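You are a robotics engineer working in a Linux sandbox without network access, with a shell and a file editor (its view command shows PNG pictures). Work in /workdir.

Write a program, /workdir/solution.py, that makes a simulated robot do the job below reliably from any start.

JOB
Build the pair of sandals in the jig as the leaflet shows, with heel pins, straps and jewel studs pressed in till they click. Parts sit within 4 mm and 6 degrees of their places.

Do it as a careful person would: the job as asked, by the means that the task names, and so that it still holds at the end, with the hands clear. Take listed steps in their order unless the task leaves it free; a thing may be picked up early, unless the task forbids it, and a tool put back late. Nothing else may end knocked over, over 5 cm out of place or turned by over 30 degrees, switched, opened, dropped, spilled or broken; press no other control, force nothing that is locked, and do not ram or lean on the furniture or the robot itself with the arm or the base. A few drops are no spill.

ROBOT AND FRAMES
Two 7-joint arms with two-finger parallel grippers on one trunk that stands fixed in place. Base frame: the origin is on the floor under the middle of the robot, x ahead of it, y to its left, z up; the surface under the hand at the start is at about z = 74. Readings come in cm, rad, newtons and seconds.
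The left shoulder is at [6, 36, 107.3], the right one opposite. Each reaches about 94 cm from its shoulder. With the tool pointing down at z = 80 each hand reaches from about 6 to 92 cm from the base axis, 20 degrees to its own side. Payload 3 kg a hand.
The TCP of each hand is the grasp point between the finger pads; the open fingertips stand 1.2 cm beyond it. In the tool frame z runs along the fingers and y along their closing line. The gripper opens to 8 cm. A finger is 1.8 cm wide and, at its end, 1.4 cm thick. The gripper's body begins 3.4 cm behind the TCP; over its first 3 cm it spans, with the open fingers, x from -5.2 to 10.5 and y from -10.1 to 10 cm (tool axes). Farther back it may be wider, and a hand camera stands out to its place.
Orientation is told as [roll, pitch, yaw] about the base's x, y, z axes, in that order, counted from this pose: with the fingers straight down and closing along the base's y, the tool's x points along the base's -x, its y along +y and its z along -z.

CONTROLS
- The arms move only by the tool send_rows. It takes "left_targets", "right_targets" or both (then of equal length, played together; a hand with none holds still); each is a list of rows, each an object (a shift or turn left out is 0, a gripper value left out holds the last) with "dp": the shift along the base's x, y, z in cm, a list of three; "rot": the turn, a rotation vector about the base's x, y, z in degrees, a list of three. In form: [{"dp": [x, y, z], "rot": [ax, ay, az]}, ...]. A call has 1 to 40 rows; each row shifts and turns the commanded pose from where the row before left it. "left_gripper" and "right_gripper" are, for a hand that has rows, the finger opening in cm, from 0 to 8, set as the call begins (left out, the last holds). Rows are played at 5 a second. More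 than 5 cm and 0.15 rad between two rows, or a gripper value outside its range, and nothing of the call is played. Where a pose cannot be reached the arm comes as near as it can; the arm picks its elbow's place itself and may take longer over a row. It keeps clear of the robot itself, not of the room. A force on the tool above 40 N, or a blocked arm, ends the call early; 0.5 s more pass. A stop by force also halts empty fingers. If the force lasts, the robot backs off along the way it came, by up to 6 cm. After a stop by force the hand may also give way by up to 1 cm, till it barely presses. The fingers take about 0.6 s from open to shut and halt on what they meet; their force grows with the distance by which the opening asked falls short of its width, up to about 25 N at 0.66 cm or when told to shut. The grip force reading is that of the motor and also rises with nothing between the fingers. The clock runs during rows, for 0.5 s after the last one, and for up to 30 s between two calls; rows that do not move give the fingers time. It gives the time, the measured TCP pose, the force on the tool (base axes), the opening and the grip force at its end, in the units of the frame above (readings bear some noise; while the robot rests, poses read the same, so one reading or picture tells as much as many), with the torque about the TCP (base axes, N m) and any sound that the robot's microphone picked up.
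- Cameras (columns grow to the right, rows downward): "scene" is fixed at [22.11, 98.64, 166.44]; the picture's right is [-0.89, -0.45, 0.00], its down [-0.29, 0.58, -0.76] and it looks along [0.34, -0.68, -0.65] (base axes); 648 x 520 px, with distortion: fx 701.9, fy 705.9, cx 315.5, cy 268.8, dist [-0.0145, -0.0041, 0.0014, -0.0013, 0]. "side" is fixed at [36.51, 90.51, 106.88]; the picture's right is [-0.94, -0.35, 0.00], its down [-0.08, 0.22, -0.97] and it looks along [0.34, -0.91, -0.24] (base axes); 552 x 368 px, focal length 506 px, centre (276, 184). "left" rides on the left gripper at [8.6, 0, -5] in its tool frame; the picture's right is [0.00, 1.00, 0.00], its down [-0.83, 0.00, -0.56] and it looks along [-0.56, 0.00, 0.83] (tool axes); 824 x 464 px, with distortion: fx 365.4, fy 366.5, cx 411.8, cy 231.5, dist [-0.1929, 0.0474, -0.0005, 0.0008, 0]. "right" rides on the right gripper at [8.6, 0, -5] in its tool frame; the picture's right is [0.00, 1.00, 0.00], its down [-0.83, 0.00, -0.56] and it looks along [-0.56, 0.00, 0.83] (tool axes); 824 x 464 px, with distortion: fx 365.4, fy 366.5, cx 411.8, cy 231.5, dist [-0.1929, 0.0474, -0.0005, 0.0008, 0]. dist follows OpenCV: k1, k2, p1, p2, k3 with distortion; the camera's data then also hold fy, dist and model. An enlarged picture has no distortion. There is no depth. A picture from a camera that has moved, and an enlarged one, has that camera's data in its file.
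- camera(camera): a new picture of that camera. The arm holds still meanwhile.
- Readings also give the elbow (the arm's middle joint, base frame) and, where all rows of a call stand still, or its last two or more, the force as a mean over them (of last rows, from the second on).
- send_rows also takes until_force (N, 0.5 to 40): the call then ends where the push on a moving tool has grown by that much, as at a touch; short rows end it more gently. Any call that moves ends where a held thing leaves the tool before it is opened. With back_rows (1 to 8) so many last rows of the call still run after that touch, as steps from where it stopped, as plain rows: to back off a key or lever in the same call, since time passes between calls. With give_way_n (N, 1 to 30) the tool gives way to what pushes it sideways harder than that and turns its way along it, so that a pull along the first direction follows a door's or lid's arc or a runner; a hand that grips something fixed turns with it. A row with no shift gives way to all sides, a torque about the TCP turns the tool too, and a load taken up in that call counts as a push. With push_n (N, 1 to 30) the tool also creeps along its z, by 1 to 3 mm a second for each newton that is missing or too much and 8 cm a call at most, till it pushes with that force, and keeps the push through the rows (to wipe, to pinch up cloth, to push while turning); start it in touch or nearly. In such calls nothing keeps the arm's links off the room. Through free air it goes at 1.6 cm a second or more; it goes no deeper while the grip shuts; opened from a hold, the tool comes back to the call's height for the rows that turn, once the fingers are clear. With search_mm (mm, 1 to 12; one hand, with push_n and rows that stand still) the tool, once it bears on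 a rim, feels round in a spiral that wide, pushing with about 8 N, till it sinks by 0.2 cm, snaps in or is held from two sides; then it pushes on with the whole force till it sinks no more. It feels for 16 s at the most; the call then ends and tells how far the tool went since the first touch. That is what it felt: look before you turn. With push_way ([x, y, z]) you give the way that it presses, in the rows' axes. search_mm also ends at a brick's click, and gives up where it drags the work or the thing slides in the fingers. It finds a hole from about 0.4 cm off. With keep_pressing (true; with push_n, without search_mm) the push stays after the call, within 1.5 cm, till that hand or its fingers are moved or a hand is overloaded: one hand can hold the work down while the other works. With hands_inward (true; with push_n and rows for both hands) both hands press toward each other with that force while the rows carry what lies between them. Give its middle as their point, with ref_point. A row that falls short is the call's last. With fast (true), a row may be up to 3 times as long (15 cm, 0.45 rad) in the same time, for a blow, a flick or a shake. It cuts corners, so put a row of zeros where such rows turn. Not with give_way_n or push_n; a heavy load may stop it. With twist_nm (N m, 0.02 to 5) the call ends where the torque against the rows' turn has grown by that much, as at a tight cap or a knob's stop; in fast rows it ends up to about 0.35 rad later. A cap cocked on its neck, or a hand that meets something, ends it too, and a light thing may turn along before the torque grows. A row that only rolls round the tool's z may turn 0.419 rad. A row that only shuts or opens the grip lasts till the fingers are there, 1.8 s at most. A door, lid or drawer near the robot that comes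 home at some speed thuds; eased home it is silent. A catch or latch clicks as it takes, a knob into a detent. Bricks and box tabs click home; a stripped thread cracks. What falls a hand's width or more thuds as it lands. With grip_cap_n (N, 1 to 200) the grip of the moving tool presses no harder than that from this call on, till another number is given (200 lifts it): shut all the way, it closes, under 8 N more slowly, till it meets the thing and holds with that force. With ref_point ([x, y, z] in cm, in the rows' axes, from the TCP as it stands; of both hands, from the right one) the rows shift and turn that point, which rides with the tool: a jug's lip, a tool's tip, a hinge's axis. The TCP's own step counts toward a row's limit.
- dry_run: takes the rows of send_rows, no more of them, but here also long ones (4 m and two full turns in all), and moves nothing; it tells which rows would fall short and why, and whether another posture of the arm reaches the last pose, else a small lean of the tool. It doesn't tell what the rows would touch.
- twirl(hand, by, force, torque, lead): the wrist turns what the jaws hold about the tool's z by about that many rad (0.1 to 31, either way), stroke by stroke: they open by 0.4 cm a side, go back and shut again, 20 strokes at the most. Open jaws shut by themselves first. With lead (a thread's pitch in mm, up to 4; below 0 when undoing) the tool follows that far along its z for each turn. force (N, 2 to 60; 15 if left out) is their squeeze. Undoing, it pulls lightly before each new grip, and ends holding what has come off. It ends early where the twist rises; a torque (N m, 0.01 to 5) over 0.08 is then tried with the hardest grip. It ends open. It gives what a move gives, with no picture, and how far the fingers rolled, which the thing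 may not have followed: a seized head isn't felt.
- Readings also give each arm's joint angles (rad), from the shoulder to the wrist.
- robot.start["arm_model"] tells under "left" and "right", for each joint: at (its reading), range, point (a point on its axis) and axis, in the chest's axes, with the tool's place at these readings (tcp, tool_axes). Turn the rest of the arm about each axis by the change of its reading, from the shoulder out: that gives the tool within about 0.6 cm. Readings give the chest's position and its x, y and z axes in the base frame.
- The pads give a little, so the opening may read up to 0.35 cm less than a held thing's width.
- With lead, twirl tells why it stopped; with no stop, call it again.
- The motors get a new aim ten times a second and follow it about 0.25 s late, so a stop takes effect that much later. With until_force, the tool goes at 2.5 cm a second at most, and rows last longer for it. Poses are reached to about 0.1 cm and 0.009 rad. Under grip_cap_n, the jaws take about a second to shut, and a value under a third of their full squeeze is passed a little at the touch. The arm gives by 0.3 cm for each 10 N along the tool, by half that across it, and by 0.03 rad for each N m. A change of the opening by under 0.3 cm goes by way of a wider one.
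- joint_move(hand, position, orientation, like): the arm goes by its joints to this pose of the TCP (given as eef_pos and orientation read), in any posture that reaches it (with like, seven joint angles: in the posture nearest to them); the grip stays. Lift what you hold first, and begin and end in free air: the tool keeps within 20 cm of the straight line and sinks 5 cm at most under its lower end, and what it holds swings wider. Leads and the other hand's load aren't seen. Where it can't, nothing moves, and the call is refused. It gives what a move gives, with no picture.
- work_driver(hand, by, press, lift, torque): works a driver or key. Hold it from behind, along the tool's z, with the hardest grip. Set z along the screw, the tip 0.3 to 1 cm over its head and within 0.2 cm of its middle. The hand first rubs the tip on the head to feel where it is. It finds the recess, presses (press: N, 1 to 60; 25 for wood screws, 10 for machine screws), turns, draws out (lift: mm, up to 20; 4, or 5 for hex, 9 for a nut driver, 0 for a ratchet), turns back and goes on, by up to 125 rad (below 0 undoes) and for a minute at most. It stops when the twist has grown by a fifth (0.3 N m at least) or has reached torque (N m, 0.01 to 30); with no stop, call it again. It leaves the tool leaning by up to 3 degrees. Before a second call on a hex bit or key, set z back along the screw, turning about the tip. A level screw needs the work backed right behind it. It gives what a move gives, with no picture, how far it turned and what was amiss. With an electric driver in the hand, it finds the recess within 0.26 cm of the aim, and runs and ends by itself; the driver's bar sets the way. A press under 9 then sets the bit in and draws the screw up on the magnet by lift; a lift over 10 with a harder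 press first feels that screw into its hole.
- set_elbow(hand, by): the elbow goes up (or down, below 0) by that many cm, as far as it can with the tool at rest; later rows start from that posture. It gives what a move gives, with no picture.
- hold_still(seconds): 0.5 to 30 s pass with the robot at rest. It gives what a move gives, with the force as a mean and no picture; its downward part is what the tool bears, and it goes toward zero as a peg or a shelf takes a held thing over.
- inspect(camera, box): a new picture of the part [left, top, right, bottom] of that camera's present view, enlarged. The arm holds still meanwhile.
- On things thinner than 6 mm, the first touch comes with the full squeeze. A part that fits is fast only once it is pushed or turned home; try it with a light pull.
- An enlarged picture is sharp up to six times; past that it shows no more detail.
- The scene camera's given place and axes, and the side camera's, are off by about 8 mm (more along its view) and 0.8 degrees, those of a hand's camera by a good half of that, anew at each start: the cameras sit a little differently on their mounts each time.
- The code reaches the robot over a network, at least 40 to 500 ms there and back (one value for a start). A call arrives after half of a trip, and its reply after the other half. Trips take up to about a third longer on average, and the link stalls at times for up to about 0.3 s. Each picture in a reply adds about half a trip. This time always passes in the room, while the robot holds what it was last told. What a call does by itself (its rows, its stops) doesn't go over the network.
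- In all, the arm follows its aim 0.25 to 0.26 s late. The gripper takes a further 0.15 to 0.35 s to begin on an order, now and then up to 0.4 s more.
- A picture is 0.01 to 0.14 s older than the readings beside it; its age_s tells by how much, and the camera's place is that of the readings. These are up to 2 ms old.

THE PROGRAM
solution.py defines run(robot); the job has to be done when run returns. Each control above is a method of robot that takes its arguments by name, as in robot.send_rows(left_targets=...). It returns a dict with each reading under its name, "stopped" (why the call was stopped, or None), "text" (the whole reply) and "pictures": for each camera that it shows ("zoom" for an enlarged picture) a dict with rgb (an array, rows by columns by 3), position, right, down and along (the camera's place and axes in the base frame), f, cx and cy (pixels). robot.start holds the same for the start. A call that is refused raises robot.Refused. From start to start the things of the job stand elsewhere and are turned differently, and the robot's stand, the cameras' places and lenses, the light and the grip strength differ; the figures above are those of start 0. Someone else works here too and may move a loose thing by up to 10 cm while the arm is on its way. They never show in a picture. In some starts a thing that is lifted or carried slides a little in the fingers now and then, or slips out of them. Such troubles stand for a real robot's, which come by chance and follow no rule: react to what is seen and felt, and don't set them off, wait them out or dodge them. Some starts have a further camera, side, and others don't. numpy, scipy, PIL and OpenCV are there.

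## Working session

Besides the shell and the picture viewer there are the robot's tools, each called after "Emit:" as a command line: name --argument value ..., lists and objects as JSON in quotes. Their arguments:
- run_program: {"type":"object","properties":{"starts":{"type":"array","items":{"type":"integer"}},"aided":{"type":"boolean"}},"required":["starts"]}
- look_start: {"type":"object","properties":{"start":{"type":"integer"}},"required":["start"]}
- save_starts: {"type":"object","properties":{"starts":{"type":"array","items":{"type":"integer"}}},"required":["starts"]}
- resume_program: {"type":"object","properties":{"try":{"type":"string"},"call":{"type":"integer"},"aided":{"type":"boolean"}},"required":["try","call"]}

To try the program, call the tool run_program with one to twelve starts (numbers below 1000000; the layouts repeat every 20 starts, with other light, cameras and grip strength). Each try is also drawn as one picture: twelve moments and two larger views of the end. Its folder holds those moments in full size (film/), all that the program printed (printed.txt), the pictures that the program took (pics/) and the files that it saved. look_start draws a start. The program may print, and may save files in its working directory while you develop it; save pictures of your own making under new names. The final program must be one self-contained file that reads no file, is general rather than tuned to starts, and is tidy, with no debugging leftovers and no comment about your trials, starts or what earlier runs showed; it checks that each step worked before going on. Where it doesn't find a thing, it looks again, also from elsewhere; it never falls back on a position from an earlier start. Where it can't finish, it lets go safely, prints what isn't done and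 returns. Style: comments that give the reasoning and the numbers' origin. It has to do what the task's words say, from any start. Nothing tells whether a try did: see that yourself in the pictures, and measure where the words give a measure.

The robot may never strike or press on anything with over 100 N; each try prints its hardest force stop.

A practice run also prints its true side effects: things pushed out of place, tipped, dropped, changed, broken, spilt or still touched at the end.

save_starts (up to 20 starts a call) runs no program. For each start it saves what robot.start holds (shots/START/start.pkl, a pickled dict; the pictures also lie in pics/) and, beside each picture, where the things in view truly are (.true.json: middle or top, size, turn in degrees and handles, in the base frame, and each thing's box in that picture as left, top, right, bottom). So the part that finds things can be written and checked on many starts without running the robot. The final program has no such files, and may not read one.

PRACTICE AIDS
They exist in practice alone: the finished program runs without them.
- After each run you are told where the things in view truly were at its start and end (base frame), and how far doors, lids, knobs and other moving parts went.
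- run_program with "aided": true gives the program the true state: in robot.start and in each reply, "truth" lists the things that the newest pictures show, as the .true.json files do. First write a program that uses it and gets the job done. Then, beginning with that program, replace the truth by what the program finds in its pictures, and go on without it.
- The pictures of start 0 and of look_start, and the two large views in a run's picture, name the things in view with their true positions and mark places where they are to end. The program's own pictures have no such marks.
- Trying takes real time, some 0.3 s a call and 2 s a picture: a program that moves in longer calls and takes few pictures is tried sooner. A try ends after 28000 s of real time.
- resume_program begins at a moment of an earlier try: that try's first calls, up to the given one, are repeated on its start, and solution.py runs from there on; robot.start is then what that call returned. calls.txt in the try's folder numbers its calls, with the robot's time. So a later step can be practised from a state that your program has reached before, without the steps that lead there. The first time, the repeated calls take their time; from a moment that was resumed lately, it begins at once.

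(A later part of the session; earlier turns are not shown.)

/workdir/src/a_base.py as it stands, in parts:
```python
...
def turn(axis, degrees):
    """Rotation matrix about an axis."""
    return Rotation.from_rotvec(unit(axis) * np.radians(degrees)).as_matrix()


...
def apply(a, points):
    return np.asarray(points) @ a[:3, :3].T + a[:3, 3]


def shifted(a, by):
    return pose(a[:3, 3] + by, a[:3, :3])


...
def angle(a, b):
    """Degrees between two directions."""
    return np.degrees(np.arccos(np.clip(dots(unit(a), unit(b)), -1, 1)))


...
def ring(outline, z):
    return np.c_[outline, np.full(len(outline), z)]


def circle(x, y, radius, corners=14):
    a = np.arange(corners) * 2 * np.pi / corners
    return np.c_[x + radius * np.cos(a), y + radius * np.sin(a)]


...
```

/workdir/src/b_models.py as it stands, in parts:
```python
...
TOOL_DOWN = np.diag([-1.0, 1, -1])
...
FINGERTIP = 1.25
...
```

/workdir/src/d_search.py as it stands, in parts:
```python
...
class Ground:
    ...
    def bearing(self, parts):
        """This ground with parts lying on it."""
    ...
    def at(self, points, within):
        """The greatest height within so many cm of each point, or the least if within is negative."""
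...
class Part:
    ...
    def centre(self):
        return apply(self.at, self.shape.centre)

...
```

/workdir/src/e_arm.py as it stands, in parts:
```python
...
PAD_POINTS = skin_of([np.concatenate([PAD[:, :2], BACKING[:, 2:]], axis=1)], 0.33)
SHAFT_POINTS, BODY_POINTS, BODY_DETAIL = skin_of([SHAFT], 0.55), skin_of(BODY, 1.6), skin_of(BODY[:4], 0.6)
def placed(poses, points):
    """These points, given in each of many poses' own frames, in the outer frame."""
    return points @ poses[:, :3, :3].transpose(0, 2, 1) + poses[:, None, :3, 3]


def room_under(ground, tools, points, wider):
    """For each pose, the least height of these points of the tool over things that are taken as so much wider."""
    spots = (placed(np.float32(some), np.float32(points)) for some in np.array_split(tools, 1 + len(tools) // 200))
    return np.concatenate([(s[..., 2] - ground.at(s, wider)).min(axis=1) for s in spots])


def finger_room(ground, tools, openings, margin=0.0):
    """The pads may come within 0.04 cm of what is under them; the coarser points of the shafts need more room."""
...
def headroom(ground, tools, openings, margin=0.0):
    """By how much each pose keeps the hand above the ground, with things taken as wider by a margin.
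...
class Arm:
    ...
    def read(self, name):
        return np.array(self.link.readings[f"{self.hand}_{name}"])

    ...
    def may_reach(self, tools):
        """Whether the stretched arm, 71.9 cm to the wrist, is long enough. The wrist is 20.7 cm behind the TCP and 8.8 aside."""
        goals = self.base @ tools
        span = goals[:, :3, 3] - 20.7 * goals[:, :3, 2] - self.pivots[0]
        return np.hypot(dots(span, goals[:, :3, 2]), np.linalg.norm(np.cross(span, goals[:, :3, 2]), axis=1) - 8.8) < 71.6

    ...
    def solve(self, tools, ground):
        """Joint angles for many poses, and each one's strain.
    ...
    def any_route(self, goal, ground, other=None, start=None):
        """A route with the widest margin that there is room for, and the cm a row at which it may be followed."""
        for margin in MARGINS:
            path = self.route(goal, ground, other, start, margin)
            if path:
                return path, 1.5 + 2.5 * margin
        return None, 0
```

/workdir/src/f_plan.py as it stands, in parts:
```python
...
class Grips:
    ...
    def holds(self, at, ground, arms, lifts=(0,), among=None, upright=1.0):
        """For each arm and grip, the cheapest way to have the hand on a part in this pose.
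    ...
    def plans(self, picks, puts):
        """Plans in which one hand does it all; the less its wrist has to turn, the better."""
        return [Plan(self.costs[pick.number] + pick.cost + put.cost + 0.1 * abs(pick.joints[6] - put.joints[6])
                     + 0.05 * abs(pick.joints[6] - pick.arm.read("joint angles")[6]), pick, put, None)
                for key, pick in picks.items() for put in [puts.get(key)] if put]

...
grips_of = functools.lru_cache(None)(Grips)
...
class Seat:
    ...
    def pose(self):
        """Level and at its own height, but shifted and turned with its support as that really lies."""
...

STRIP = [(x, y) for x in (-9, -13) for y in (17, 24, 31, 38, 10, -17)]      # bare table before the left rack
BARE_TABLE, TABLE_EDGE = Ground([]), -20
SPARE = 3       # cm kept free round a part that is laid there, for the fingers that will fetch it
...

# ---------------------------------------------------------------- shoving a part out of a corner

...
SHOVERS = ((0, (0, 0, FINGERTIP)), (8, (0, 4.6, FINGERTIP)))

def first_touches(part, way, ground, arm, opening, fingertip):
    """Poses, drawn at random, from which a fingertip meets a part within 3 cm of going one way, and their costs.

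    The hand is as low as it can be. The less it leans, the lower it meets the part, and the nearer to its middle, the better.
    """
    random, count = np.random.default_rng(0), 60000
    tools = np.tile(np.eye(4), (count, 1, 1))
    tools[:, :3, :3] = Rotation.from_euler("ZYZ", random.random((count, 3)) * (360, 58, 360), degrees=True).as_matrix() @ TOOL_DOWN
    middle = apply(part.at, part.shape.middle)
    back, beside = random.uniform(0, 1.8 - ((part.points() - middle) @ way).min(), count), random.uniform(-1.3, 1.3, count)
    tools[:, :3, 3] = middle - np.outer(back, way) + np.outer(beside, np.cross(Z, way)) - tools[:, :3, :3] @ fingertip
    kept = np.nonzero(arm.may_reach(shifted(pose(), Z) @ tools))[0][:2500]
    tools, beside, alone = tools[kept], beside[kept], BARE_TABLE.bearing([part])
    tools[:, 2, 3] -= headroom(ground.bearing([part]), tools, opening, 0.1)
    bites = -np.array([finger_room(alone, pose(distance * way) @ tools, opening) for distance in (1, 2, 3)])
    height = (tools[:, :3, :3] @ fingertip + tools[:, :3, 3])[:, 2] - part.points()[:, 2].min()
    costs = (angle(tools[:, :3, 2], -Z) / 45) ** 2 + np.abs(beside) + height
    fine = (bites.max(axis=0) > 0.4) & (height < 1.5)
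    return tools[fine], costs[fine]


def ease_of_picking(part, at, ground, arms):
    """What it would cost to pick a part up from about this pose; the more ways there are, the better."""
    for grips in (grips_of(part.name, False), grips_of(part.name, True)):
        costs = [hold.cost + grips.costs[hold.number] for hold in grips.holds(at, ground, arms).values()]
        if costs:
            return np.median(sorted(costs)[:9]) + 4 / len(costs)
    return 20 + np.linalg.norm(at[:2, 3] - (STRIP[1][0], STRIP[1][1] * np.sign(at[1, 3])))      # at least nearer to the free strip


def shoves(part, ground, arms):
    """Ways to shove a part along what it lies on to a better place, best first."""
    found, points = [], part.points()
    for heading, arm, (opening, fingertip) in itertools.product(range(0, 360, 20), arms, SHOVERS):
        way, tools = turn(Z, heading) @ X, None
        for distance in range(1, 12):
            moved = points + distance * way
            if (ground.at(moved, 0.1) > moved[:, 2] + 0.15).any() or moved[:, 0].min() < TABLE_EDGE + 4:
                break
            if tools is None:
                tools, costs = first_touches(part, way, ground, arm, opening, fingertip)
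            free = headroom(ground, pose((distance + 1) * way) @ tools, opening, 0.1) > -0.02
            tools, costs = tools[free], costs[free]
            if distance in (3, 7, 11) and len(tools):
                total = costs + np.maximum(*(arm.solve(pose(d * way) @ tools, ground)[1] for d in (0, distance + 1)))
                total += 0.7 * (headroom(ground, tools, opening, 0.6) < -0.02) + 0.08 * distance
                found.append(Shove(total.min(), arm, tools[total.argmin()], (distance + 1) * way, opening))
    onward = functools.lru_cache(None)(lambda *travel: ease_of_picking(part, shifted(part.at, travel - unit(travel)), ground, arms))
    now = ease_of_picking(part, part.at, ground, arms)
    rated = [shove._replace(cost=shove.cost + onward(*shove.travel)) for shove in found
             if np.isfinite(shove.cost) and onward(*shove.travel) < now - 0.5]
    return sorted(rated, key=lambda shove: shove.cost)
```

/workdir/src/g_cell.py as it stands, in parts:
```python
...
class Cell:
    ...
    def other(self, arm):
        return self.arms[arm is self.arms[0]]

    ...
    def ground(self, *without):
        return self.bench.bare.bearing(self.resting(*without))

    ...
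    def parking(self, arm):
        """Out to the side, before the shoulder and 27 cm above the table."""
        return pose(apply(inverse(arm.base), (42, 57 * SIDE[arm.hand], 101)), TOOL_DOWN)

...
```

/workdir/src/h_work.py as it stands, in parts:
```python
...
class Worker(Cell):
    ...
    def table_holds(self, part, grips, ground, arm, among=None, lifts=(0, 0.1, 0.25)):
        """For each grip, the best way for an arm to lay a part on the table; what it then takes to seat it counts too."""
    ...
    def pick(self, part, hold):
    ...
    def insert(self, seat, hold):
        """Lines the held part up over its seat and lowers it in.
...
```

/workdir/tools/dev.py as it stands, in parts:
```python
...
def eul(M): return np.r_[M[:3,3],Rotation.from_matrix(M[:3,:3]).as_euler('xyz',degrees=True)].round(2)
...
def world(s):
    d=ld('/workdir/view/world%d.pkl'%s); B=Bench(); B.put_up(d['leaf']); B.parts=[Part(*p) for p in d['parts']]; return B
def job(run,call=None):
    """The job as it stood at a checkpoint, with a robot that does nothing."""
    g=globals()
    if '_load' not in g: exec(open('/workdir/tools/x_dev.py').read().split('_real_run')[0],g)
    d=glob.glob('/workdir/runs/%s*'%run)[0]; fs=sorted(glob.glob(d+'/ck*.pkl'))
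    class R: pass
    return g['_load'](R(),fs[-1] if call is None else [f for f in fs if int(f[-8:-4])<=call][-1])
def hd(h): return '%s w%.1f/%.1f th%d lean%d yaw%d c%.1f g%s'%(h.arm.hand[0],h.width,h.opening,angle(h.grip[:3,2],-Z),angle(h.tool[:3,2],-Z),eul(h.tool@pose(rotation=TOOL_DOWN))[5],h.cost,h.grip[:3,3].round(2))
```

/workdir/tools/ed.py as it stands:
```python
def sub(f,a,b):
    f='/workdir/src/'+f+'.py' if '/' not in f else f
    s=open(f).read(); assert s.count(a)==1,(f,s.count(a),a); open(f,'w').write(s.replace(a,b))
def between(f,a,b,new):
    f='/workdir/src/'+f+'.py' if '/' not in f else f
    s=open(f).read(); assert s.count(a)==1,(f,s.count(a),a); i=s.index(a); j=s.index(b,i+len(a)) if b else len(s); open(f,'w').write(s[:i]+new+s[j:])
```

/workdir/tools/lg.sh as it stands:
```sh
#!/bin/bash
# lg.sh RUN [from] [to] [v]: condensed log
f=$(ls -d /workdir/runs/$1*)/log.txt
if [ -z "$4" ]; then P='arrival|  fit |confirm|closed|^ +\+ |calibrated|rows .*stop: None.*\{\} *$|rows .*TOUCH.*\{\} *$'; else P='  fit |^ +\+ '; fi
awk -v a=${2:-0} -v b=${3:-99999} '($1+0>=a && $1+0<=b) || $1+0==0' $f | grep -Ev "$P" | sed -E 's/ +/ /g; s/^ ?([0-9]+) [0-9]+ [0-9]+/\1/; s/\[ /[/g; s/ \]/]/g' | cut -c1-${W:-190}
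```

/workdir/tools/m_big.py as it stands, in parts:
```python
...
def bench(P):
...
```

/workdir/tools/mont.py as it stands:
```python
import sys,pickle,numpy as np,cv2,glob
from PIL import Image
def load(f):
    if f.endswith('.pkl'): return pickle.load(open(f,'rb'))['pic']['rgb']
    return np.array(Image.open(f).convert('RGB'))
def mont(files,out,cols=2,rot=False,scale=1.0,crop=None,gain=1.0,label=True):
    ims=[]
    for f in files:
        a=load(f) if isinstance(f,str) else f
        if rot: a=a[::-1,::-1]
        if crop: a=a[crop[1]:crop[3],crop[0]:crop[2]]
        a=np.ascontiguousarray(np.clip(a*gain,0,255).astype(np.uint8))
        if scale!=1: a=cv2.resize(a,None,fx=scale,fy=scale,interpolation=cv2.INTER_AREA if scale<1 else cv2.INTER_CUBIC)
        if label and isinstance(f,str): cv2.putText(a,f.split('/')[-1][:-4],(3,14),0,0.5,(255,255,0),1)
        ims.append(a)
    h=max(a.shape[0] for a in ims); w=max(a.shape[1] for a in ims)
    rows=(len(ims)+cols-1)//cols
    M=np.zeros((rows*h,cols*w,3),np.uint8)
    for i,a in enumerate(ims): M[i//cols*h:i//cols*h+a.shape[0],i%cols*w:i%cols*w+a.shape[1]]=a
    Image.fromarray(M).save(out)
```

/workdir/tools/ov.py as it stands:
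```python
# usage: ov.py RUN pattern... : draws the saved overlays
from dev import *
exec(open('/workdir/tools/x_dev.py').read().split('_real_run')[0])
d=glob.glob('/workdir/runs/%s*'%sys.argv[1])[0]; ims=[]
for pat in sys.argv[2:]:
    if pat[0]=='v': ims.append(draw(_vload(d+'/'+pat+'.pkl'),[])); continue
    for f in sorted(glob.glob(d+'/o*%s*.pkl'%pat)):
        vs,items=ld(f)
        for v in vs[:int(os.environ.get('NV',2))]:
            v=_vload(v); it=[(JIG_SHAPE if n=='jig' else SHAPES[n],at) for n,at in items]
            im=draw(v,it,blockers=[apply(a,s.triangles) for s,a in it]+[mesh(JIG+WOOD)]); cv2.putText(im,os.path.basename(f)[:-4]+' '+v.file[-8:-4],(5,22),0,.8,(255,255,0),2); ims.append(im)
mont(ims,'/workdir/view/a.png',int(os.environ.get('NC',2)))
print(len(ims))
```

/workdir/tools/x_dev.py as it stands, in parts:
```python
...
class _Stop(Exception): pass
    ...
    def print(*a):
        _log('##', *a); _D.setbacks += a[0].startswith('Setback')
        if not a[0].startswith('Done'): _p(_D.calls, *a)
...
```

View /workdir/view/a.png

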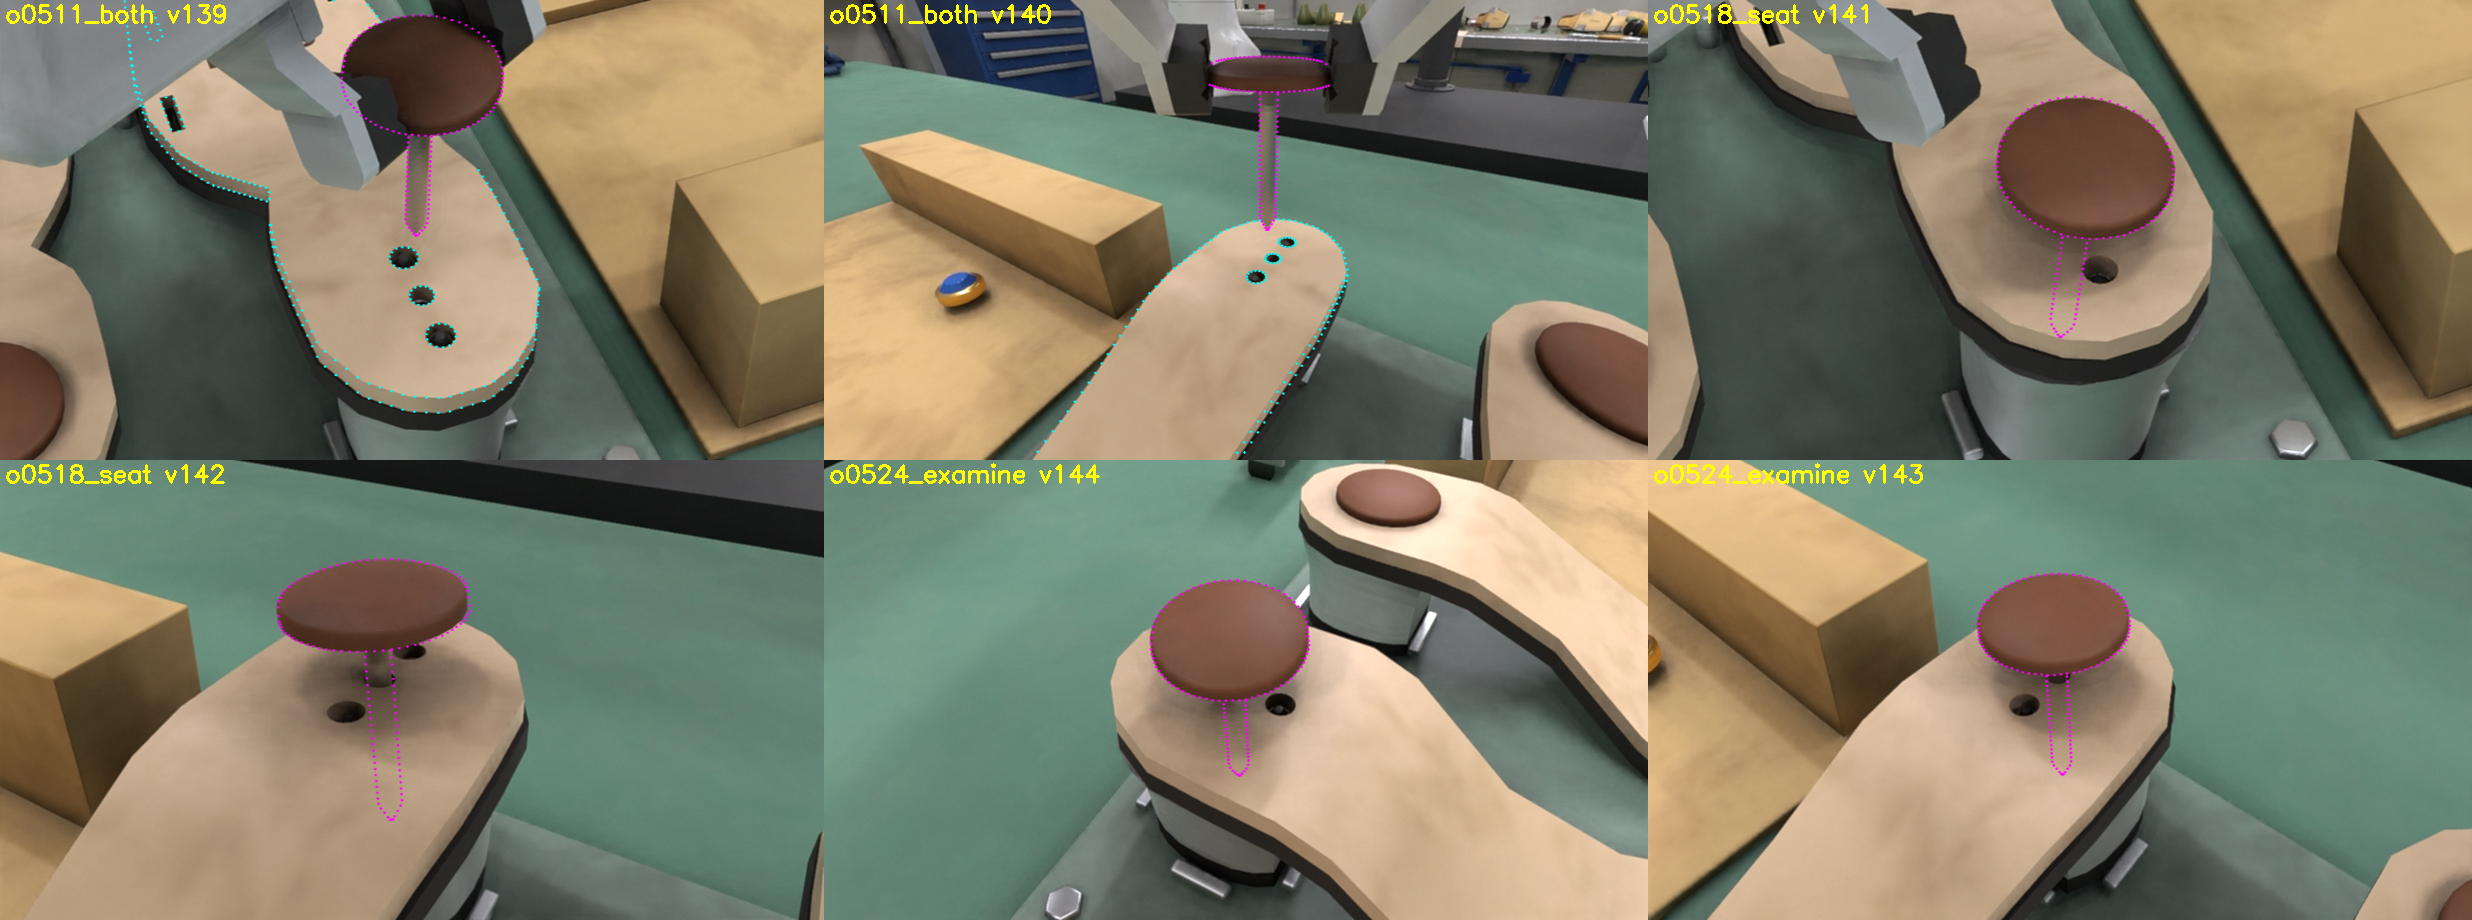

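```bash
cd /workdir/tools && W=220 ./lg.sh 017_start43 0 135 | grep -v "^left_" | grep -vE "^[0-9]+ (load|support|let go)" | tail -22; cat t_shove.py; NC=2 python ov.py 017_start43 0129_examine
```

```text
33 search [-20 -48] [47 48] ['v019', 'v020', 'v021', 'v022'] 
39 examined low strap [38.44 -36.96 0.92 0.02 -0.09 19.94] 0.75 -> low strap [38.41 -36.97 1.01 -0.01 -0.02 19.94] 0.82 True ['v022', 'v023', 'v024']
45 examined pin [40.23 -28.67 1.51 -27.2 68.91 -14.8] 0.69 -> pin [40.18 -28.66 1.62 -14.47 70.7 -1.71] 0.81 True ['v024', 'v025', 'v026']
51 examined stud [-0.61 39.15 0.49 -0.01 -0. -7.03] 0.76 -> stud [-0.59 39.21 0.6 -0. 0. -3.52] 0.96 True ['v026', 'v027', 'v028']
56 examined pin [21.4 -4.79 1.61 -65.82 68.03 -54.82] 0.69 -> pin [21.38 -4.8 1.75 -70.3 64.97 -60.15] 0.94 True ['v028', 'v029', 'v030']
62 examined stud [28.61 -24.95 2.08 -3.26 5.61 16.03] 0.63 -> stud [28.59 -24.92 2.23 -0.01 -0. 4.3] 0.82 True ['v030', 'v031', 'v032']
71 search [18.03 3.75] [34.66 20.38] ['v033', 'v034', 'v035'] 
73 PLAN tall strap [20.16 2.85 1.36 7.64 -0.17 40.28] -> None 1.1 l w6.9/7.9 th0 lean7 yaw-139 c0.1 | l w6.9/7.9 th0 lean0 yaw0 c0.7 
90 examined tall strap [-9. 16.85 0.92 0. 0. -179.9] 0.00 -> tall strap [-9.02 16.31 1.03 -0.01 0.04 -179.78] 0.89 True ['v037', 'v038', 'v039']
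91 PLAN left footbed [-4.88 6.42 1.21 -2.46 -20.92 -43.76] -> None 3.6 l w5.5/6.5 th26 lean6 yaw-44 c1.4 | l w5.5/6.5 th26 lean9 yaw-90 c1.5 
107 examined left footbed [-12.9 46.68 0.83 0. -17.32 -89.98] 0.00 -> left footbed [-12.8 46.64 0.93 -0.03 -17.35 -90.78] 1.00 True ['v041', 'v042', 'v043']
108 PLAN pin [21.38 -4.8 1.75 -70.3 64.97 -60.15] -> None 3.5 l w3.4/4.4 th72 lean9 yaw-168 c0.6 | l w3.4/4.4 th72 lean0 yaw-60 c2.0 
125 examined pin [-10.07 -15.28 1.6 -56.33 55.25 58.47] 0.00 -> pin [-9.73 -15.1 1.72 -51.62 59.26 59.3] 0.93 True ['v045', 'v046', 'v047']
125 ## Setback: the hands can't get at the heel tip
129 examined heel tip [38.56 24.4 0.03 -0.13 0.01 -87.32] 0.00 -> heel tip [38.58 24.4 0.06 -0.02 -0.05 -87.36] 0.96 True ['v047', 'v048', 'v049']
129 ## Setback: the hands can't get at the heel tip
133 examined heel tip [38.58 24.4 0.06 -0.02 -0.05 -87.36] 0.00 -> heel tip [38.6 24.4 0.04 -0.02 -0.05 -87.5] 0.97 True ['v049', 'v050', 'v051']
133 ## Setback: the hands can't get at the heel tip
from dev import *
class R: start=ld('/workdir/shots/0/start.pkl')
for s,name,xy in eval(sys.argv[1]):
    B=world(s); L=Link(R); arms=[Arm(L,h,pose((52.6,Y0[s%20],74))) for h in HANDS]
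    p=min([p for p in B.parts if p.name==name],key=lambda p:np.linalg.norm(p.centre()[:2]-xy))
    l=settled(p.name,p.at,B.bare)
    if l is not None: p.at=l
    t=time.time(); S=shoves(p,B.bare.bearing(B.others(p)),arms); print('L',s,name,eul(p.at),len(S),'%.0fs'%(time.time()-t))
    for x in S[:5]: print('   %.1f'%x.cost,x.arm.hand,x.travel.round(1),x.opening,'at',x.start[:3,3].round(1),'z',x.start[:3,2].round(2),'y',x.start[:3,1].round(2))
2
```

View /workdir/view/a.png

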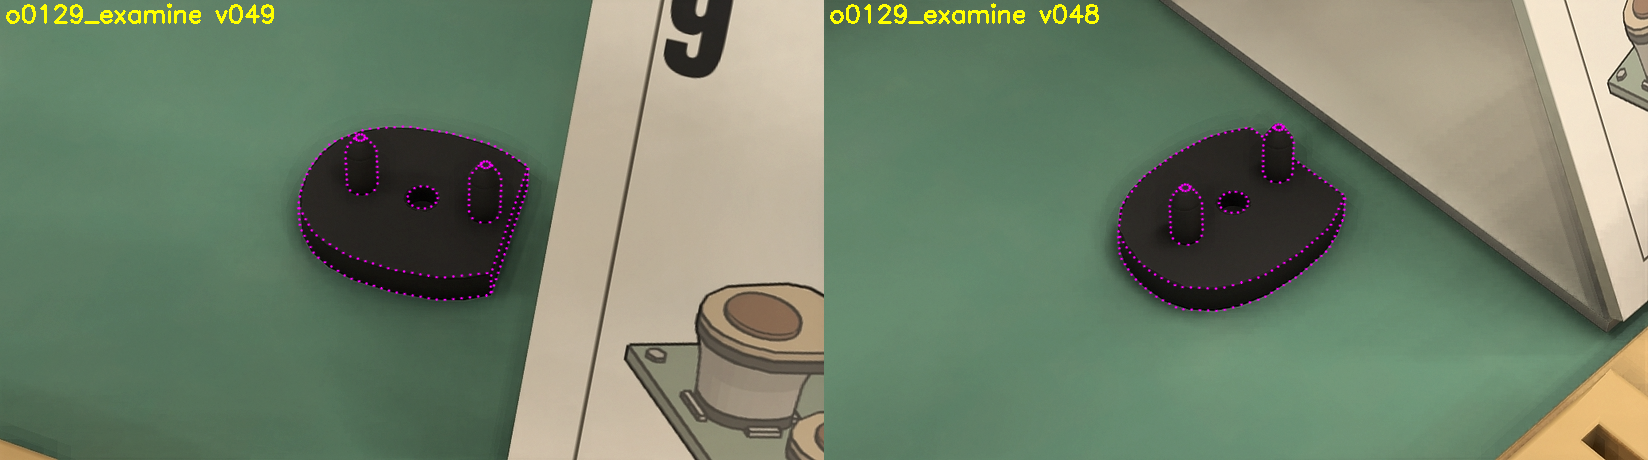

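```bash
cd /workdir/tools && export OMP_NUM_THREADS=1; grep -a "calibrated" ../runs/017_start43/log.txt | cut -c1-500; grep -a "dry" ../runs/017_start43/log.txt | tail -5; cat t_why.py; cat > /tmp/t.py <<'EOF'
import sys; sys.path.insert(0,'/workdir/tools')
from dev import *
B=world(3); print([ (p.name,eul(p.at)) for p in B.parts if p.name=='heel tip'], B.clutter[-1][0])
j=job('017_start43',130); print(j.bench.clutter[-1][0])
p=[p for p in j.bench.parts if p.name=='heel tip' and p.centre()[0]>35][0]; print(eul(p.at))
g=j.ground(p)
print([(q.name,q.centre().round(1)) for q in j.bench.parts if np.linalg.norm(q.centre()-p.centre())<20])
for sk in (False,True):
    G=grips_of(p.name,sk); H=G.holds(p.at,g,j.arms); print(sk,len(H),[hd(h) for h in sorted(H.values(),key=lambda h:h.cost)[:4]])
t=time.time(); print(shoves(p,g,j.arms)[:3],time.time()-t)
EOF
python /tmp/t.py
```

```text
  33   32   82 calibrated ['v001', 'v022'] [(array([52.66, 12.01, 73.95,  0.03, -0.06,  0.01]), array([-0.3 ,  0.17,  0.13, -0.04, -0.28,  0.25])), (array([52.47, 12.12, 73.88,  0.03, -0.03,  0.02]), array([-0.11,  0.3 ,  0.68, -0.51,  0.24, -0.27]))] leaf -0.0
from dev import *
class R: start=ld('/workdir/shots/0/start.pkl')
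for s,name,xy in eval(sys.argv[1]):
    B=world(s); L=Link(R); arms=[Arm(L,h,pose((52.6,Y0[s%20],74))) for h in HANDS]
    p=min([p for p in B.parts if p.name==name],key=lambda p:np.linalg.norm(p.centre()[:2]-xy))
    l=settled(p.name,p.at,B.bare)
    if l is not None: p.at=l
    print('L',s,name,eul(p.at),'leaf y',B.clutter[-1][0,:,1].round(1),'x',B.clutter[-1][0,:,0].round(1))
    arm=arms[0 if xy[1]>0 else 1]
    for sk in (False,True):
        G=grips_of(name,sk); parts=np.array([p.at@sp for sp in spins(G.shape,15)])
        T=(parts[:,None]@G.tools).reshape(-1,4,4); N=np.tile(np.arange(len(G.tools)),len(parts)); W=G.widths[N]+2*TIGHT
        lean,roll=angle(T[:,:3,2],-Z),np.abs(90-angle(T[:,:3,1],Z))
        k=(lean<85); T,W,lean,roll=T[k],W[k],lean[k],roll[k]
        tab=headroom(BARE_TABLE,T,W)>=0; T,W,lean,roll=T[tab],W[tab],lean[tab],roll[tab]
        fr=finger_room(B.bare,T,W); hr=headroom(B.bare,T,W); hr2=headroom(B.bare,T@pose(-2.5*Z),W); mr=arm.may_reach(T)
        J,ok=arm.postures(T); spare=np.minimum(J-arm.limits[0],arm.limits[1]-J); wr=arm.wrist_room(J,B.bare)
        c=dict(fingers=fr>=0,body=hr>=0,runin=hr2>=0,may=mr,ik=ok,spare=spare.min(1)>.08,wrist=wr>.7,lean=(lean<70)&(roll<50))
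        print('  skew',sk,len(T),{k:int(v.sum()) for k,v in c.items()})
        print('     all but',{k:int(np.all([v for q,v in c.items() if q!=k],0).sum()) for k in c}, 'all but body+runin',int(np.all([v for q,v in c.items() if q not in('body','runin')],0).sum()),'all but reach',int(np.all([v for q,v in c.items() if q not in('may','ik','spare')],0).sum()))
        g=T@inverse(arm.base)[:0].T if 0 else arm.base@T; span=g[:,:3,3]-20.7*g[:,:3,2]-arm.pivots[0]; d=np.hypot(dots(span,g[:,:3,2]),np.linalg.norm(np.cross(span,g[:,:3,2]),axis=1)-8.8)
        free=np.nonzero(c['body']&c['runin'])[0]
        for i in free[np.argsort(d[free])][:4]: print('       free: d %.1f lean %d roll %d w %.1f ik %s spare %.2f(j%d) wrist %.1f'%(d[i],lean[i],roll[i],W[i],ok[i],spare[i].min(),spare[i].argmin()+1,wr[i]),'back dir',(-T[i,:3,2]).round(2),'x',T[i,:3,0].round(2))
[('heel tip', array([27.21,  4.  ,  0.4 ,  0.03,  0.03, -0.11])), ('heel tip', array([ 38.54,  24.34,   0.22, -10.49,  -5.85, -94.37]))] [[ 31.613 -21.412   0.008]
 [ 52.113 -21.385   0.007]
 [ 52.058  21.415   0.007]
 [ 31.558  21.388   0.007]]Traceback (most recent call last):
  File "/tmp/t.py", line 4, in <module>
    j=job('017_start43',130); print(j.bench.clutter[-1][0])
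  File "/workdir/tools/dev.py", line 67, in job
    return g['_load'](R(),fs[-1] if call is None else [f for f in fs if int(f[-8:-4])<=call][-1])
           ~~~~~~~~~~^^^^^^^^^^^^^^^^^^^^^^^^^^^^^^^^^^^^^^^^^^^^^^^^^^^^^^^^^^^^^^^^^^^^^^^^^^^^
  File "<string>", line 61, in _load
  File "/workdir/src/h_work.py", line 25, in __init__
    super().__init__(robot)
    ~~~~~~~~~~~~~~~~^^^^^^^
  File "/workdir/src/g_cell.py", line 22, in __init__
    self.mishaps = Trouble, robot.Refused, ValueError       # the last where a picture shows too little to fit
                            ^^^^^^^^^^^^^
AttributeError: 'R' object has no attribute 'Refused'
```

```bash
cd /workdir/tools && export OMP_NUM_THREADS=1; sed -i 's/    class R: pass/    class R: Refused=KeyError/' dev.py; python /tmp/t.py; python t_why.py "[(3,'heel tip',(38.6,24.4)),(18,'heel tip',(41.3,28.1))]"
```

```text
[('heel tip', array([27.21,  4.  ,  0.4 ,  0.03,  0.03, -0.11])), ('heel tip', array([ 38.54,  24.34,   0.22, -10.49,  -5.85, -94.37]))] [[ 31.613 -21.412   0.008]
 [ 52.113 -21.385   0.007]
 [ 52.058  21.415   0.007]
 [ 31.558  21.388   0.007]]
[[ 31.65 -21.42   0.02]
 [ 52.15 -21.38   0.02]
 [ 52.07  21.42   0.02]
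 [ 31.57  21.38   0.02]]
[ 38.58  24.4    0.06  -0.02  -0.05 -87.36]
[('heel tip', array([38.6, 24.7,  1. ])), ('shank', array([19.9, 25.5,  1.9])), ('heel', array([26.2, 12.3,  2.6]))]
False 0 []
True 1 ['l w0.6/1.6 th39 lean40 yaw159 c4.9 g[-1.66 -0.54  2.19]']
[] 39.902790546417236
L 3 heel tip [ 38.71  24.42   0.     0.    -0.   -94.91] leaf y [-21.4 -21.4  21.4  21.4] x [31.6 52.1 52.1 31.6]
  skew False 759 {'fingers': 366, 'body': 13, 'runin': 34, 'may': 38, 'ik': 48, 'spare': 42, 'wrist': 522, 'lean': 759}
     all but {'fingers': 1, 'body': 3, 'runin': 1, 'may': 1, 'ik': 1, 'spare': 1, 'wrist': 1, 'lean': 1} all but body+runin 8 all but reach 9
       free: d 70.0 lean 54 roll 0 w 1.0 ik True spare 0.36(j4) wrist 3.0 back dir [-0.57  0.57  0.59] x [ 0.42 -0.41  0.81]
       free: d 75.1 lean 54 roll 0 w 1.0 ik False spare 0.00(j4) wrist -3.7 back dir [-0.28  0.76  0.59] x [ 0.2  -0.55  0.81]
       free: d 75.2 lean 26 roll 0 w 1.0 ik False spare 0.00(j4) wrist 11.7 back dir [-0.16  0.43  0.89] x [-0.31  0.84 -0.45]
       free: d 75.3 lean 26 roll 0 w 1.0 ik False spare 0.00(j4) wrist 9.7 back dir [-0.16  0.43  0.89] x [-0.31  0.84 -0.45]
  skew True 2188 {'fingers': 974, 'body': 51, 'runin': 119, 'may': 170, 'ik': 190, 'spare': 157, 'wrist': 1497, 'lean': 2188}
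     all but {'fingers': 7, 'body': 8, 'runin': 7, 'may': 7, 'ik': 7, 'spare': 7, 'wrist': 7, 'lean': 7} all but body+runin 25 all but reach 34
       free: d 70.1 lean 49 roll 9 w 1.6 ik True spare 0.35(j4) wrist 3.3 back dir [-0.54  0.54  0.64] x [ 0.6  -0.28  0.75]
       free: d 70.2 lean 49 roll 2 w 1.5 ik True spare 0.34(j4) wrist 3.4 back dir [-0.53  0.55  0.65] x [ 0.49 -0.43  0.76]
       free: d 70.2 lean 49 roll 9 w 1.1 ik True spare 0.34(j4) wrist 3.4 back dir [-0.54  0.54  0.64] x [ 0.6  -0.28  0.75]
       free: d 70.3 lean 49 roll 2 w 1.0 ik True spare 0.33(j4) wrist 3.6 back dir [-0.53  0.55  0.65] x [ 0.49 -0.43  0.76]
L 18 heel tip [41.28 28.08  0.    0.    0.   34.43] leaf y [-21.4 -21.4  21.4  21.4] x [31.6 52.1 52.1 31.6]
  skew False 759 {'fingers': 759, 'body': 25, 'runin': 39, 'may': 30, 'ik': 36, 'spare': 29, 'wrist': 330, 'lean': 759}
     all but {'fingers': 0, 'body': 1, 'runin': 0, 'may': 0, 'ik': 0, 'spare': 0, 'wrist': 0, 'lean': 0} all but body+runin 23 all but reach 20
       free: d 73.8 lean 53 roll 0 w 3.4 ik False spare 0.00(j4) wrist 3.3 back dir [-0.46  0.67  0.59] x [ 0.33 -0.48  0.81]
       free: d 74.2 lean 44 roll 0 w 3.4 ik False spare 0.00(j4) wrist 6.3 back dir [-0.4   0.58  0.71] x [ 0.4  -0.58  0.71]
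       free: d 74.5 lean 35 roll 0 w 3.4 ik False spare 0.00(j4) wrist 8.5 back dir [-0.33  0.48  0.81] x [ 0.46 -0.67  0.59]
       free: d 74.8 lean 35 roll 0 w 3.4 ik False spare 0.00(j4) wrist 7.7 back dir [-0.33  0.48  0.81] x [ 0.46 -0.67  0.59]
  skew True 2188 {'fingers': 2188, 'body': 65, 'runin': 119, 'may': 86, 'ik': 100, 'spare': 83, 'wrist': 907, 'lean': 2188}
     all but {'fingers': 0, 'body': 12, 'runin': 0, 'may': 0, 'ik': 0, 'spare': 0, 'wrist': 0, 'lean': 0} all but body+runin 69 all but reach 42
       free: d 73.1 lean 18 roll 18 w 1.0 ik False spare 0.00(j4) wrist 6.2 back dir [-0.31 -0.02  0.95] x [-0.22  0.97 -0.05]
       free: d 73.5 lean 19 roll 14 w 1.0 ik False spare 0.00(j4) wrist 4.8 back dir [-0.3   0.14  0.94] x [-0.22  0.95 -0.21]
       free: d 73.9 lean 24 roll 10 w 1.0 ik False spare 0.00(j4) wrist 7.1 back dir [-0.28  0.31  0.91] x [-0.22  0.9  -0.37]
       free: d 74.0 lean 49 roll 9 w 3.8 ik False spare 0.00(j4) wrist 3.7 back dir [-0.43  0.63  0.64] x [ 0.54 -0.39  0.75]
```

```bash
cd /workdir/tools && export OMP_NUM_THREADS=1; cat > /tmp/t.py <<'EOF'
import sys; sys.path.insert(0,'/workdir/tools')
from dev import *
for call in (125,130,135):
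    j=job('017_start43',call)
    p=[p for p in j.bench.parts if p.name=='heel tip' and p.centre()[0]>35][0]; print(eul(p.at))
    g=j.ground(p)
    for sk in (False,True):
        G=grips_of(p.name,sk); H=G.holds(p.at,g,j.arms); print(sk,len(H),[hd(h) for h in sorted(H.values(),key=lambda h:h.cost)[:4]])
        P=j.plans(p,j.seats[0],sk); print(len(P))
        for plan,goal in P:
            a=plan.pick.arm
            print(plan.cost,[a.any_route(goal,j.ground(),j.parking(j.other(a)),start)[1] for start,goal in ((None,plan.pick.tool),(plan.pick.tool,plan.put.tool))])
        for h in H.values():
            print('   aside',len(j.table_holds(p,G,j.ground(),h.arm,np.array([h.number]))), G.costs[h.number], angle(h.grip[:3,1],h.square[:3,1]))
EOF
python /tmp/t.py
```

```text
[ 38.56  24.4    0.03  -0.13   0.01 -87.32]
False 0 []
0
True 1 ['l w0.6/1.6 th39 lean39 yaw159 c4.9 g[-1.66 -0.54  2.19]']
0
   aside 0 3.0666666666666664 12.999999999999968
[ 38.58  24.4    0.06  -0.02  -0.05 -87.36]
False 0 []
0
True 1 ['l w0.6/1.6 th39 lean40 yaw159 c4.9 g[-1.66 -0.54  2.19]']
0
   aside 0 3.0666666666666664 12.999999999999968
[ 38.6   24.4    0.04  -0.02  -0.05 -87.5 ]
False 0 []
0
True 1 ['l w0.6/1.6 th39 lean40 yaw159 c4.9 g[-1.66 -0.54  2.19]']
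0
   aside 0 3.0666666666666664 12.999999999999968
```

```bash
cd /workdir/tools && export OMP_NUM_THREADS=1; cat > /tmp/e4.py <<'EOF'
import sys; sys.path.insert(0,'/workdir/tools')
from ed import *
sub('f_plan','''STRIP = [(x, y) for x in (-9, -13) for y in (17, 24, 31, 38, 10, -17)]      # bare table before the left rack
''','''# Bare table before the racks, for the left hand; those on the other side and before the jig come last.
STRIP = [(x, y) for ys in ((17, 24, 31, 38, 45, 10), (-17, -10, -24, 3, -4, -31)) for x in (-9, -13) for y in ys]
''')
between('f_plan','def first_touches(','def ease_of_picking(','''def usable_turns(part, ground, arm, opening, fingertip):
    """Turns of the hand, drawn at random, with which the arm can get a fingertip down to a part."""
    random, count = np.random.default_rng(0), 100000
    tools = np.tile(np.eye(4), (count, 1, 1))
    tools[:, :3, :3] = Rotation.from_euler("ZYZ", random.random((count, 3)) * (360, 62, 360), degrees=True).as_matrix() @ TOOL_DOWN
    points = part.points()
    tools[:, :3, 3] = points[random.integers(len(points), size=count)] + Z - tools[:, :3, :3] @ fingertip
    tools = tools[arm.may_reach(tools)][:12000]
    tools = tools[room_under(ground, tools, BODY_POINTS, 0.1) > 0][:3000]
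    return tools[np.isfinite(arm.solve(tools, ground)[1]), :3, :3] if len(tools) else []


def first_touches(part, way, ground, arm, turns, opening, fingertip):
    """Poses, drawn at random, from which a fingertip meets a part within 3 cm of going one way, and their costs.

    The hand is as low as it can be. The less it leans, the lower it meets the part, and the nearer to its middle, the better.
    """
    random, count = np.random.default_rng(0), 8000
    tools = np.tile(np.eye(4), (count, 1, 1))
    tools[:, :3, :3] = turns[random.integers(len(turns), size=count)]
    middle = apply(part.at, part.shape.middle)
    back, beside = random.uniform(-1, 1.8 - ((part.points() - middle) @ way).min(), count), random.uniform(-1.6, 1.6, count)
    tools[:, :3, 3] = middle - np.outer(back, way) + np.outer(beside, np.cross(Z, way)) - tools[:, :3, :3] @ fingertip
    kept = np.nonzero(arm.may_reach(shifted(pose(), Z) @ tools))[0][:1500]
    tools, beside, alone = tools[kept], beside[kept], BARE_TABLE.bearing([part])
    tools[:, 2, 3] -= headroom(ground.bearing([part]), tools, opening, 0.1)
    bites = -np.array([finger_room(alone, pose(distance * way) @ tools, opening) for distance in (1, 2, 3)])
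    height = (tools[:, :3, :3] @ fingertip + tools[:, :3, 3])[:, 2] - part.points()[:, 2].min()
    costs = (angle(tools[:, :3, 2], -Z) / 45) ** 2 + np.abs(beside) + height
    fine = (bites.max(axis=0) > 0.4) & (height < 1.5)
    return tools[fine], costs[fine]


''')
sub('f_plan','''    for heading, arm, (opening, fingertip) in itertools.product(range(0, 360, 20), arms, SHOVERS):
        way, tools = turn(Z, heading) @ X, None
        for distance in range(1, 12):
''','''    shovers = [(arm, usable_turns(part, ground, arm, *shover), *shover) for arm in arms for shover in SHOVERS]
    for heading, (arm, turns, opening, fingertip) in itertools.product(range(0, 360, 20), shovers):
        way, tools = turn(Z, heading) @ X, None
        for distance in range(1, 12 * bool(len(turns))):
''')
sub('f_plan','first_touches(part, way, ground, arm, opening, fingertip)\n            free','first_touches(part, way, ground, arm, turns, opening, fingertip)\n            free')
EOF
python /tmp/e4.py; python t_shove.py "[(3,'heel tip',(38.6,24.4)),(18,'heel tip',(41.3,28.1)),(5,'heel tip',(41.7,29.7)),(17,'heel tip',(41,28))]"
```

```text
L 3 heel tip [ 38.71  24.42   0.     0.    -0.   -94.91] 0 35s
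L 18 heel tip [41.28 28.08  0.    0.    0.   34.43] 5 25s
   13.0 left [1.4 7.9 0. ] 0 at [38.3 25.7  2.1] z [ 0.55 -0.52 -0.65] y [-0.62 -0.78  0.1 ]
   73.0 left [-0.7 -3.9  0. ] 8 at [40.3 36.5  1.4] z [ 0.65  0.04 -0.76] y [ 0.05 -1.   -0.01]
   73.3 left [-2.  -3.5  0. ] 8 at [41.5 35.8  2. ] z [ 0.65  0.04 -0.76] y [ 0.05 -1.   -0.01]
   75.3 left [-2.  -3.5  0. ] 0 at [40.1 29.6  2.3] z [ 0.55 -0.48 -0.69] y [-0.55 -0.82  0.13]
   75.4 left [-0.7 -3.9  0. ] 0 at [39.7 31.1  1.5] z [ 0.55 -0.36 -0.76] y [-0.61 -0.79 -0.06]
L 5 heel tip [41.74 29.69  0.    0.    0.   51.64] 14 31s
   6.9 left [-4.  0.  0.] 8 at [41.  33.8  1.9] z [ 0.6   0.11 -0.79] y [ 0.29 -0.95  0.1 ]
   8.0 left [-8.  0.  0.] 8 at [42.  33.7  2.2] z [ 0.74  0.07 -0.66] y [ 0.08 -1.   -0.02]
   8.2 left [-3.8  1.4  0. ] 8 at [41.6 33.5  2. ] z [ 0.72  0.07 -0.69] y [ 0.14 -0.99  0.04]
   8.3 left [-3.1 -2.6  0. ] 8 at [40.4 35.   1.9] z [ 0.6  -0.01 -0.8 ] y [ 0.01 -1.    0.03]
   8.3 left [-6.1  5.1  0. ] 8 at [41.5 33.6  1.9] z [ 0.6   0.11 -0.79] y [ 0.29 -0.95  0.1 ]
L 17 heel tip [27.21  4.74  0.4   0.    0.   -5.94] 0 56s
```

```bash
cd /workdir/tools && export OMP_NUM_THREADS=1; cp -r ../src ../src_bak3; cat > /tmp/e5.py <<'EOF'
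import sys; sys.path.insert(0,'/workdir/tools')
from ed import *
s=open('/workdir/src/f_plan.py').read()
s=s[:s.index('# ---------------------------------------------------------------- shoving a part out of a corner')]+'''# ---------------------------------------------------------------- dragging a part out of a corner

Drag = collections.namedtuple("Drag", "cost arm start travel opening")
# The shut fingers or one of the open ones: the opening, and the middle of the tip that is set on the part.
DRAGGERS = ((0, (0, 0, FINGERTIP)), (8, (0, 4.5, FINGERTIP)))


def touches_on_top(part, ground, arm, opening, fingertip):
    """Poses, drawn at random, in which a fingertip rests on a part and the hand on nothing else, with their costs.

    The less the hand leans, the more room it has, and the lower and nearer to its middle it meets the part, the better.
    """
    random, count, points = np.random.default_rng(0), 200000, part.points()
    tools = np.tile(np.eye(4), (count, 1, 1))
    tools[:, :3, :3] = Rotation.from_euler("ZYZ", random.random((count, 3)) * (360, 62, 360), degrees=True).as_matrix() @ TOOL_DOWN
    tools[:, :3, 3] = points[random.integers(len(points), size=count)] + Z - tools[:, :3, :3] @ fingertip
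    tools = tools[arm.may_reach(tools)][:20000]
    tools = tools[room_under(ground, tools, BODY_POINTS, 0.1) > 0][:3000]
    alone, middle = BARE_TABLE.bearing([part]), apply(part.at, part.shape.middle)
    tools[:, 2, 3] -= finger_room(alone, tools, opening, -0.1)
    fingers = placed(tools, np.vstack([(PAD_POINTS + opening / 2 * Y) * [1, side, 1] for side in (1, -1)]))
    gaps = fingers[..., 2] - alone.at(fingers, -0.3)        # 0.3 cm inside the part's rim, where the pad won't slip off
    contacts = fingers[np.arange(len(tools)), gaps.argmin(axis=1)]
    costs = (angle(tools[:, :3, 2], -Z) / 45) ** 2 + 0.5 * np.linalg.norm((contacts - middle)[:, :2], axis=1)
    costs += contacts[:, 2] - points[:, 2].min() + 0.7 * (headroom(ground, tools, opening, 0.6) < 0.1)
    fine = (gaps.min(axis=1) < 0.12) & (headroom(ground, tools, opening, 0.1) > 0.2)
    return tools[fine], costs[fine] + arm.solve(tools[fine], ground)[1]


def ease_of_picking(part, at, ground, arms):
    """What it would cost to pick a part up from about this pose; the more ways there are, the better."""
    for grips in (grips_of(part.name, False), grips_of(part.name, True)):
        costs = [hold.cost + grips.costs[hold.number] for hold in grips.holds(at, ground, arms).values()]
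        if costs:
            return np.median(sorted(costs)[:9]) + 4 / len(costs)
    return 20 + np.linalg.norm(at[:2, 3] - (STRIP[1][0], STRIP[1][1] * np.sign(at[1, 3])))      # at least nearer to the free strip


def drags(part, ground, arms):
    """Ways to drag a part along what it lies on to a better place, best first."""
    found, points = [], part.points()
    for arm, (opening, fingertip) in itertools.product(arms, DRAGGERS):
        starts, start_costs = touches_on_top(part, ground, arm, opening, fingertip)
        best = np.argsort(start_costs)[:min(np.isfinite(start_costs).sum(), 150)]
        for way in ring(circle(0, 0, 1, 18), 0):
            tools, costs = starts[best], start_costs[best]
            for distance in range(1, 11):
                moved = points + distance * way
                if (ground.at(moved, 0.1) > moved[:, 2] + 0.15).any() or moved[:, 0].min() < TABLE_EDGE + 4:
                    break
                free = headroom(ground, pose(distance * way) @ tools, opening, 0.1) > 0.1
                tools, costs = tools[free], costs[free]
                if distance in (3, 6, 10) and len(tools):
                    total = costs + arm.solve(pose(distance * way) @ tools, ground)[1] + 0.08 * distance
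                    found.append(Drag(total.min(), arm, tools[total.argmin()], distance * way, opening))
    onward = functools.lru_cache(None)(lambda *travel: ease_of_picking(part, shifted(part.at, travel), ground, arms))
    rated = [drag._replace(cost=drag.cost + onward(*drag.travel)) for drag in found
             if np.isfinite(drag.cost) and onward(*drag.travel) < onward(0, 0, 0) - 0.5]
    return sorted(rated, key=lambda drag: drag.cost)
'''
open('/workdir/src/f_plan.py','w').write(s)
EOF
python /tmp/e5.py; sed -i 's/S=shoves(/S=drags(/' t_shove.py; python t_shove.py "[(3,'heel tip',(38.6,24.4)),(18,'heel tip',(41.3,28.1)),(5,'heel tip',(41.7,29.7)),(8,'shank',(3.6,40.7))]"
```

```text
L 3 heel tip [ 38.71  24.42   0.     0.    -0.   -94.91] 0 7s
L 18 heel tip [41.28 28.08  0.    0.    0.   34.43] 0 8s
L 5 heel tip [41.74 29.69  0.    0.    0.   51.64] 0 6s
L 8 shank [   7.15   40.83    0.59   -0.    -17.63 -178.04] 0 6s
```

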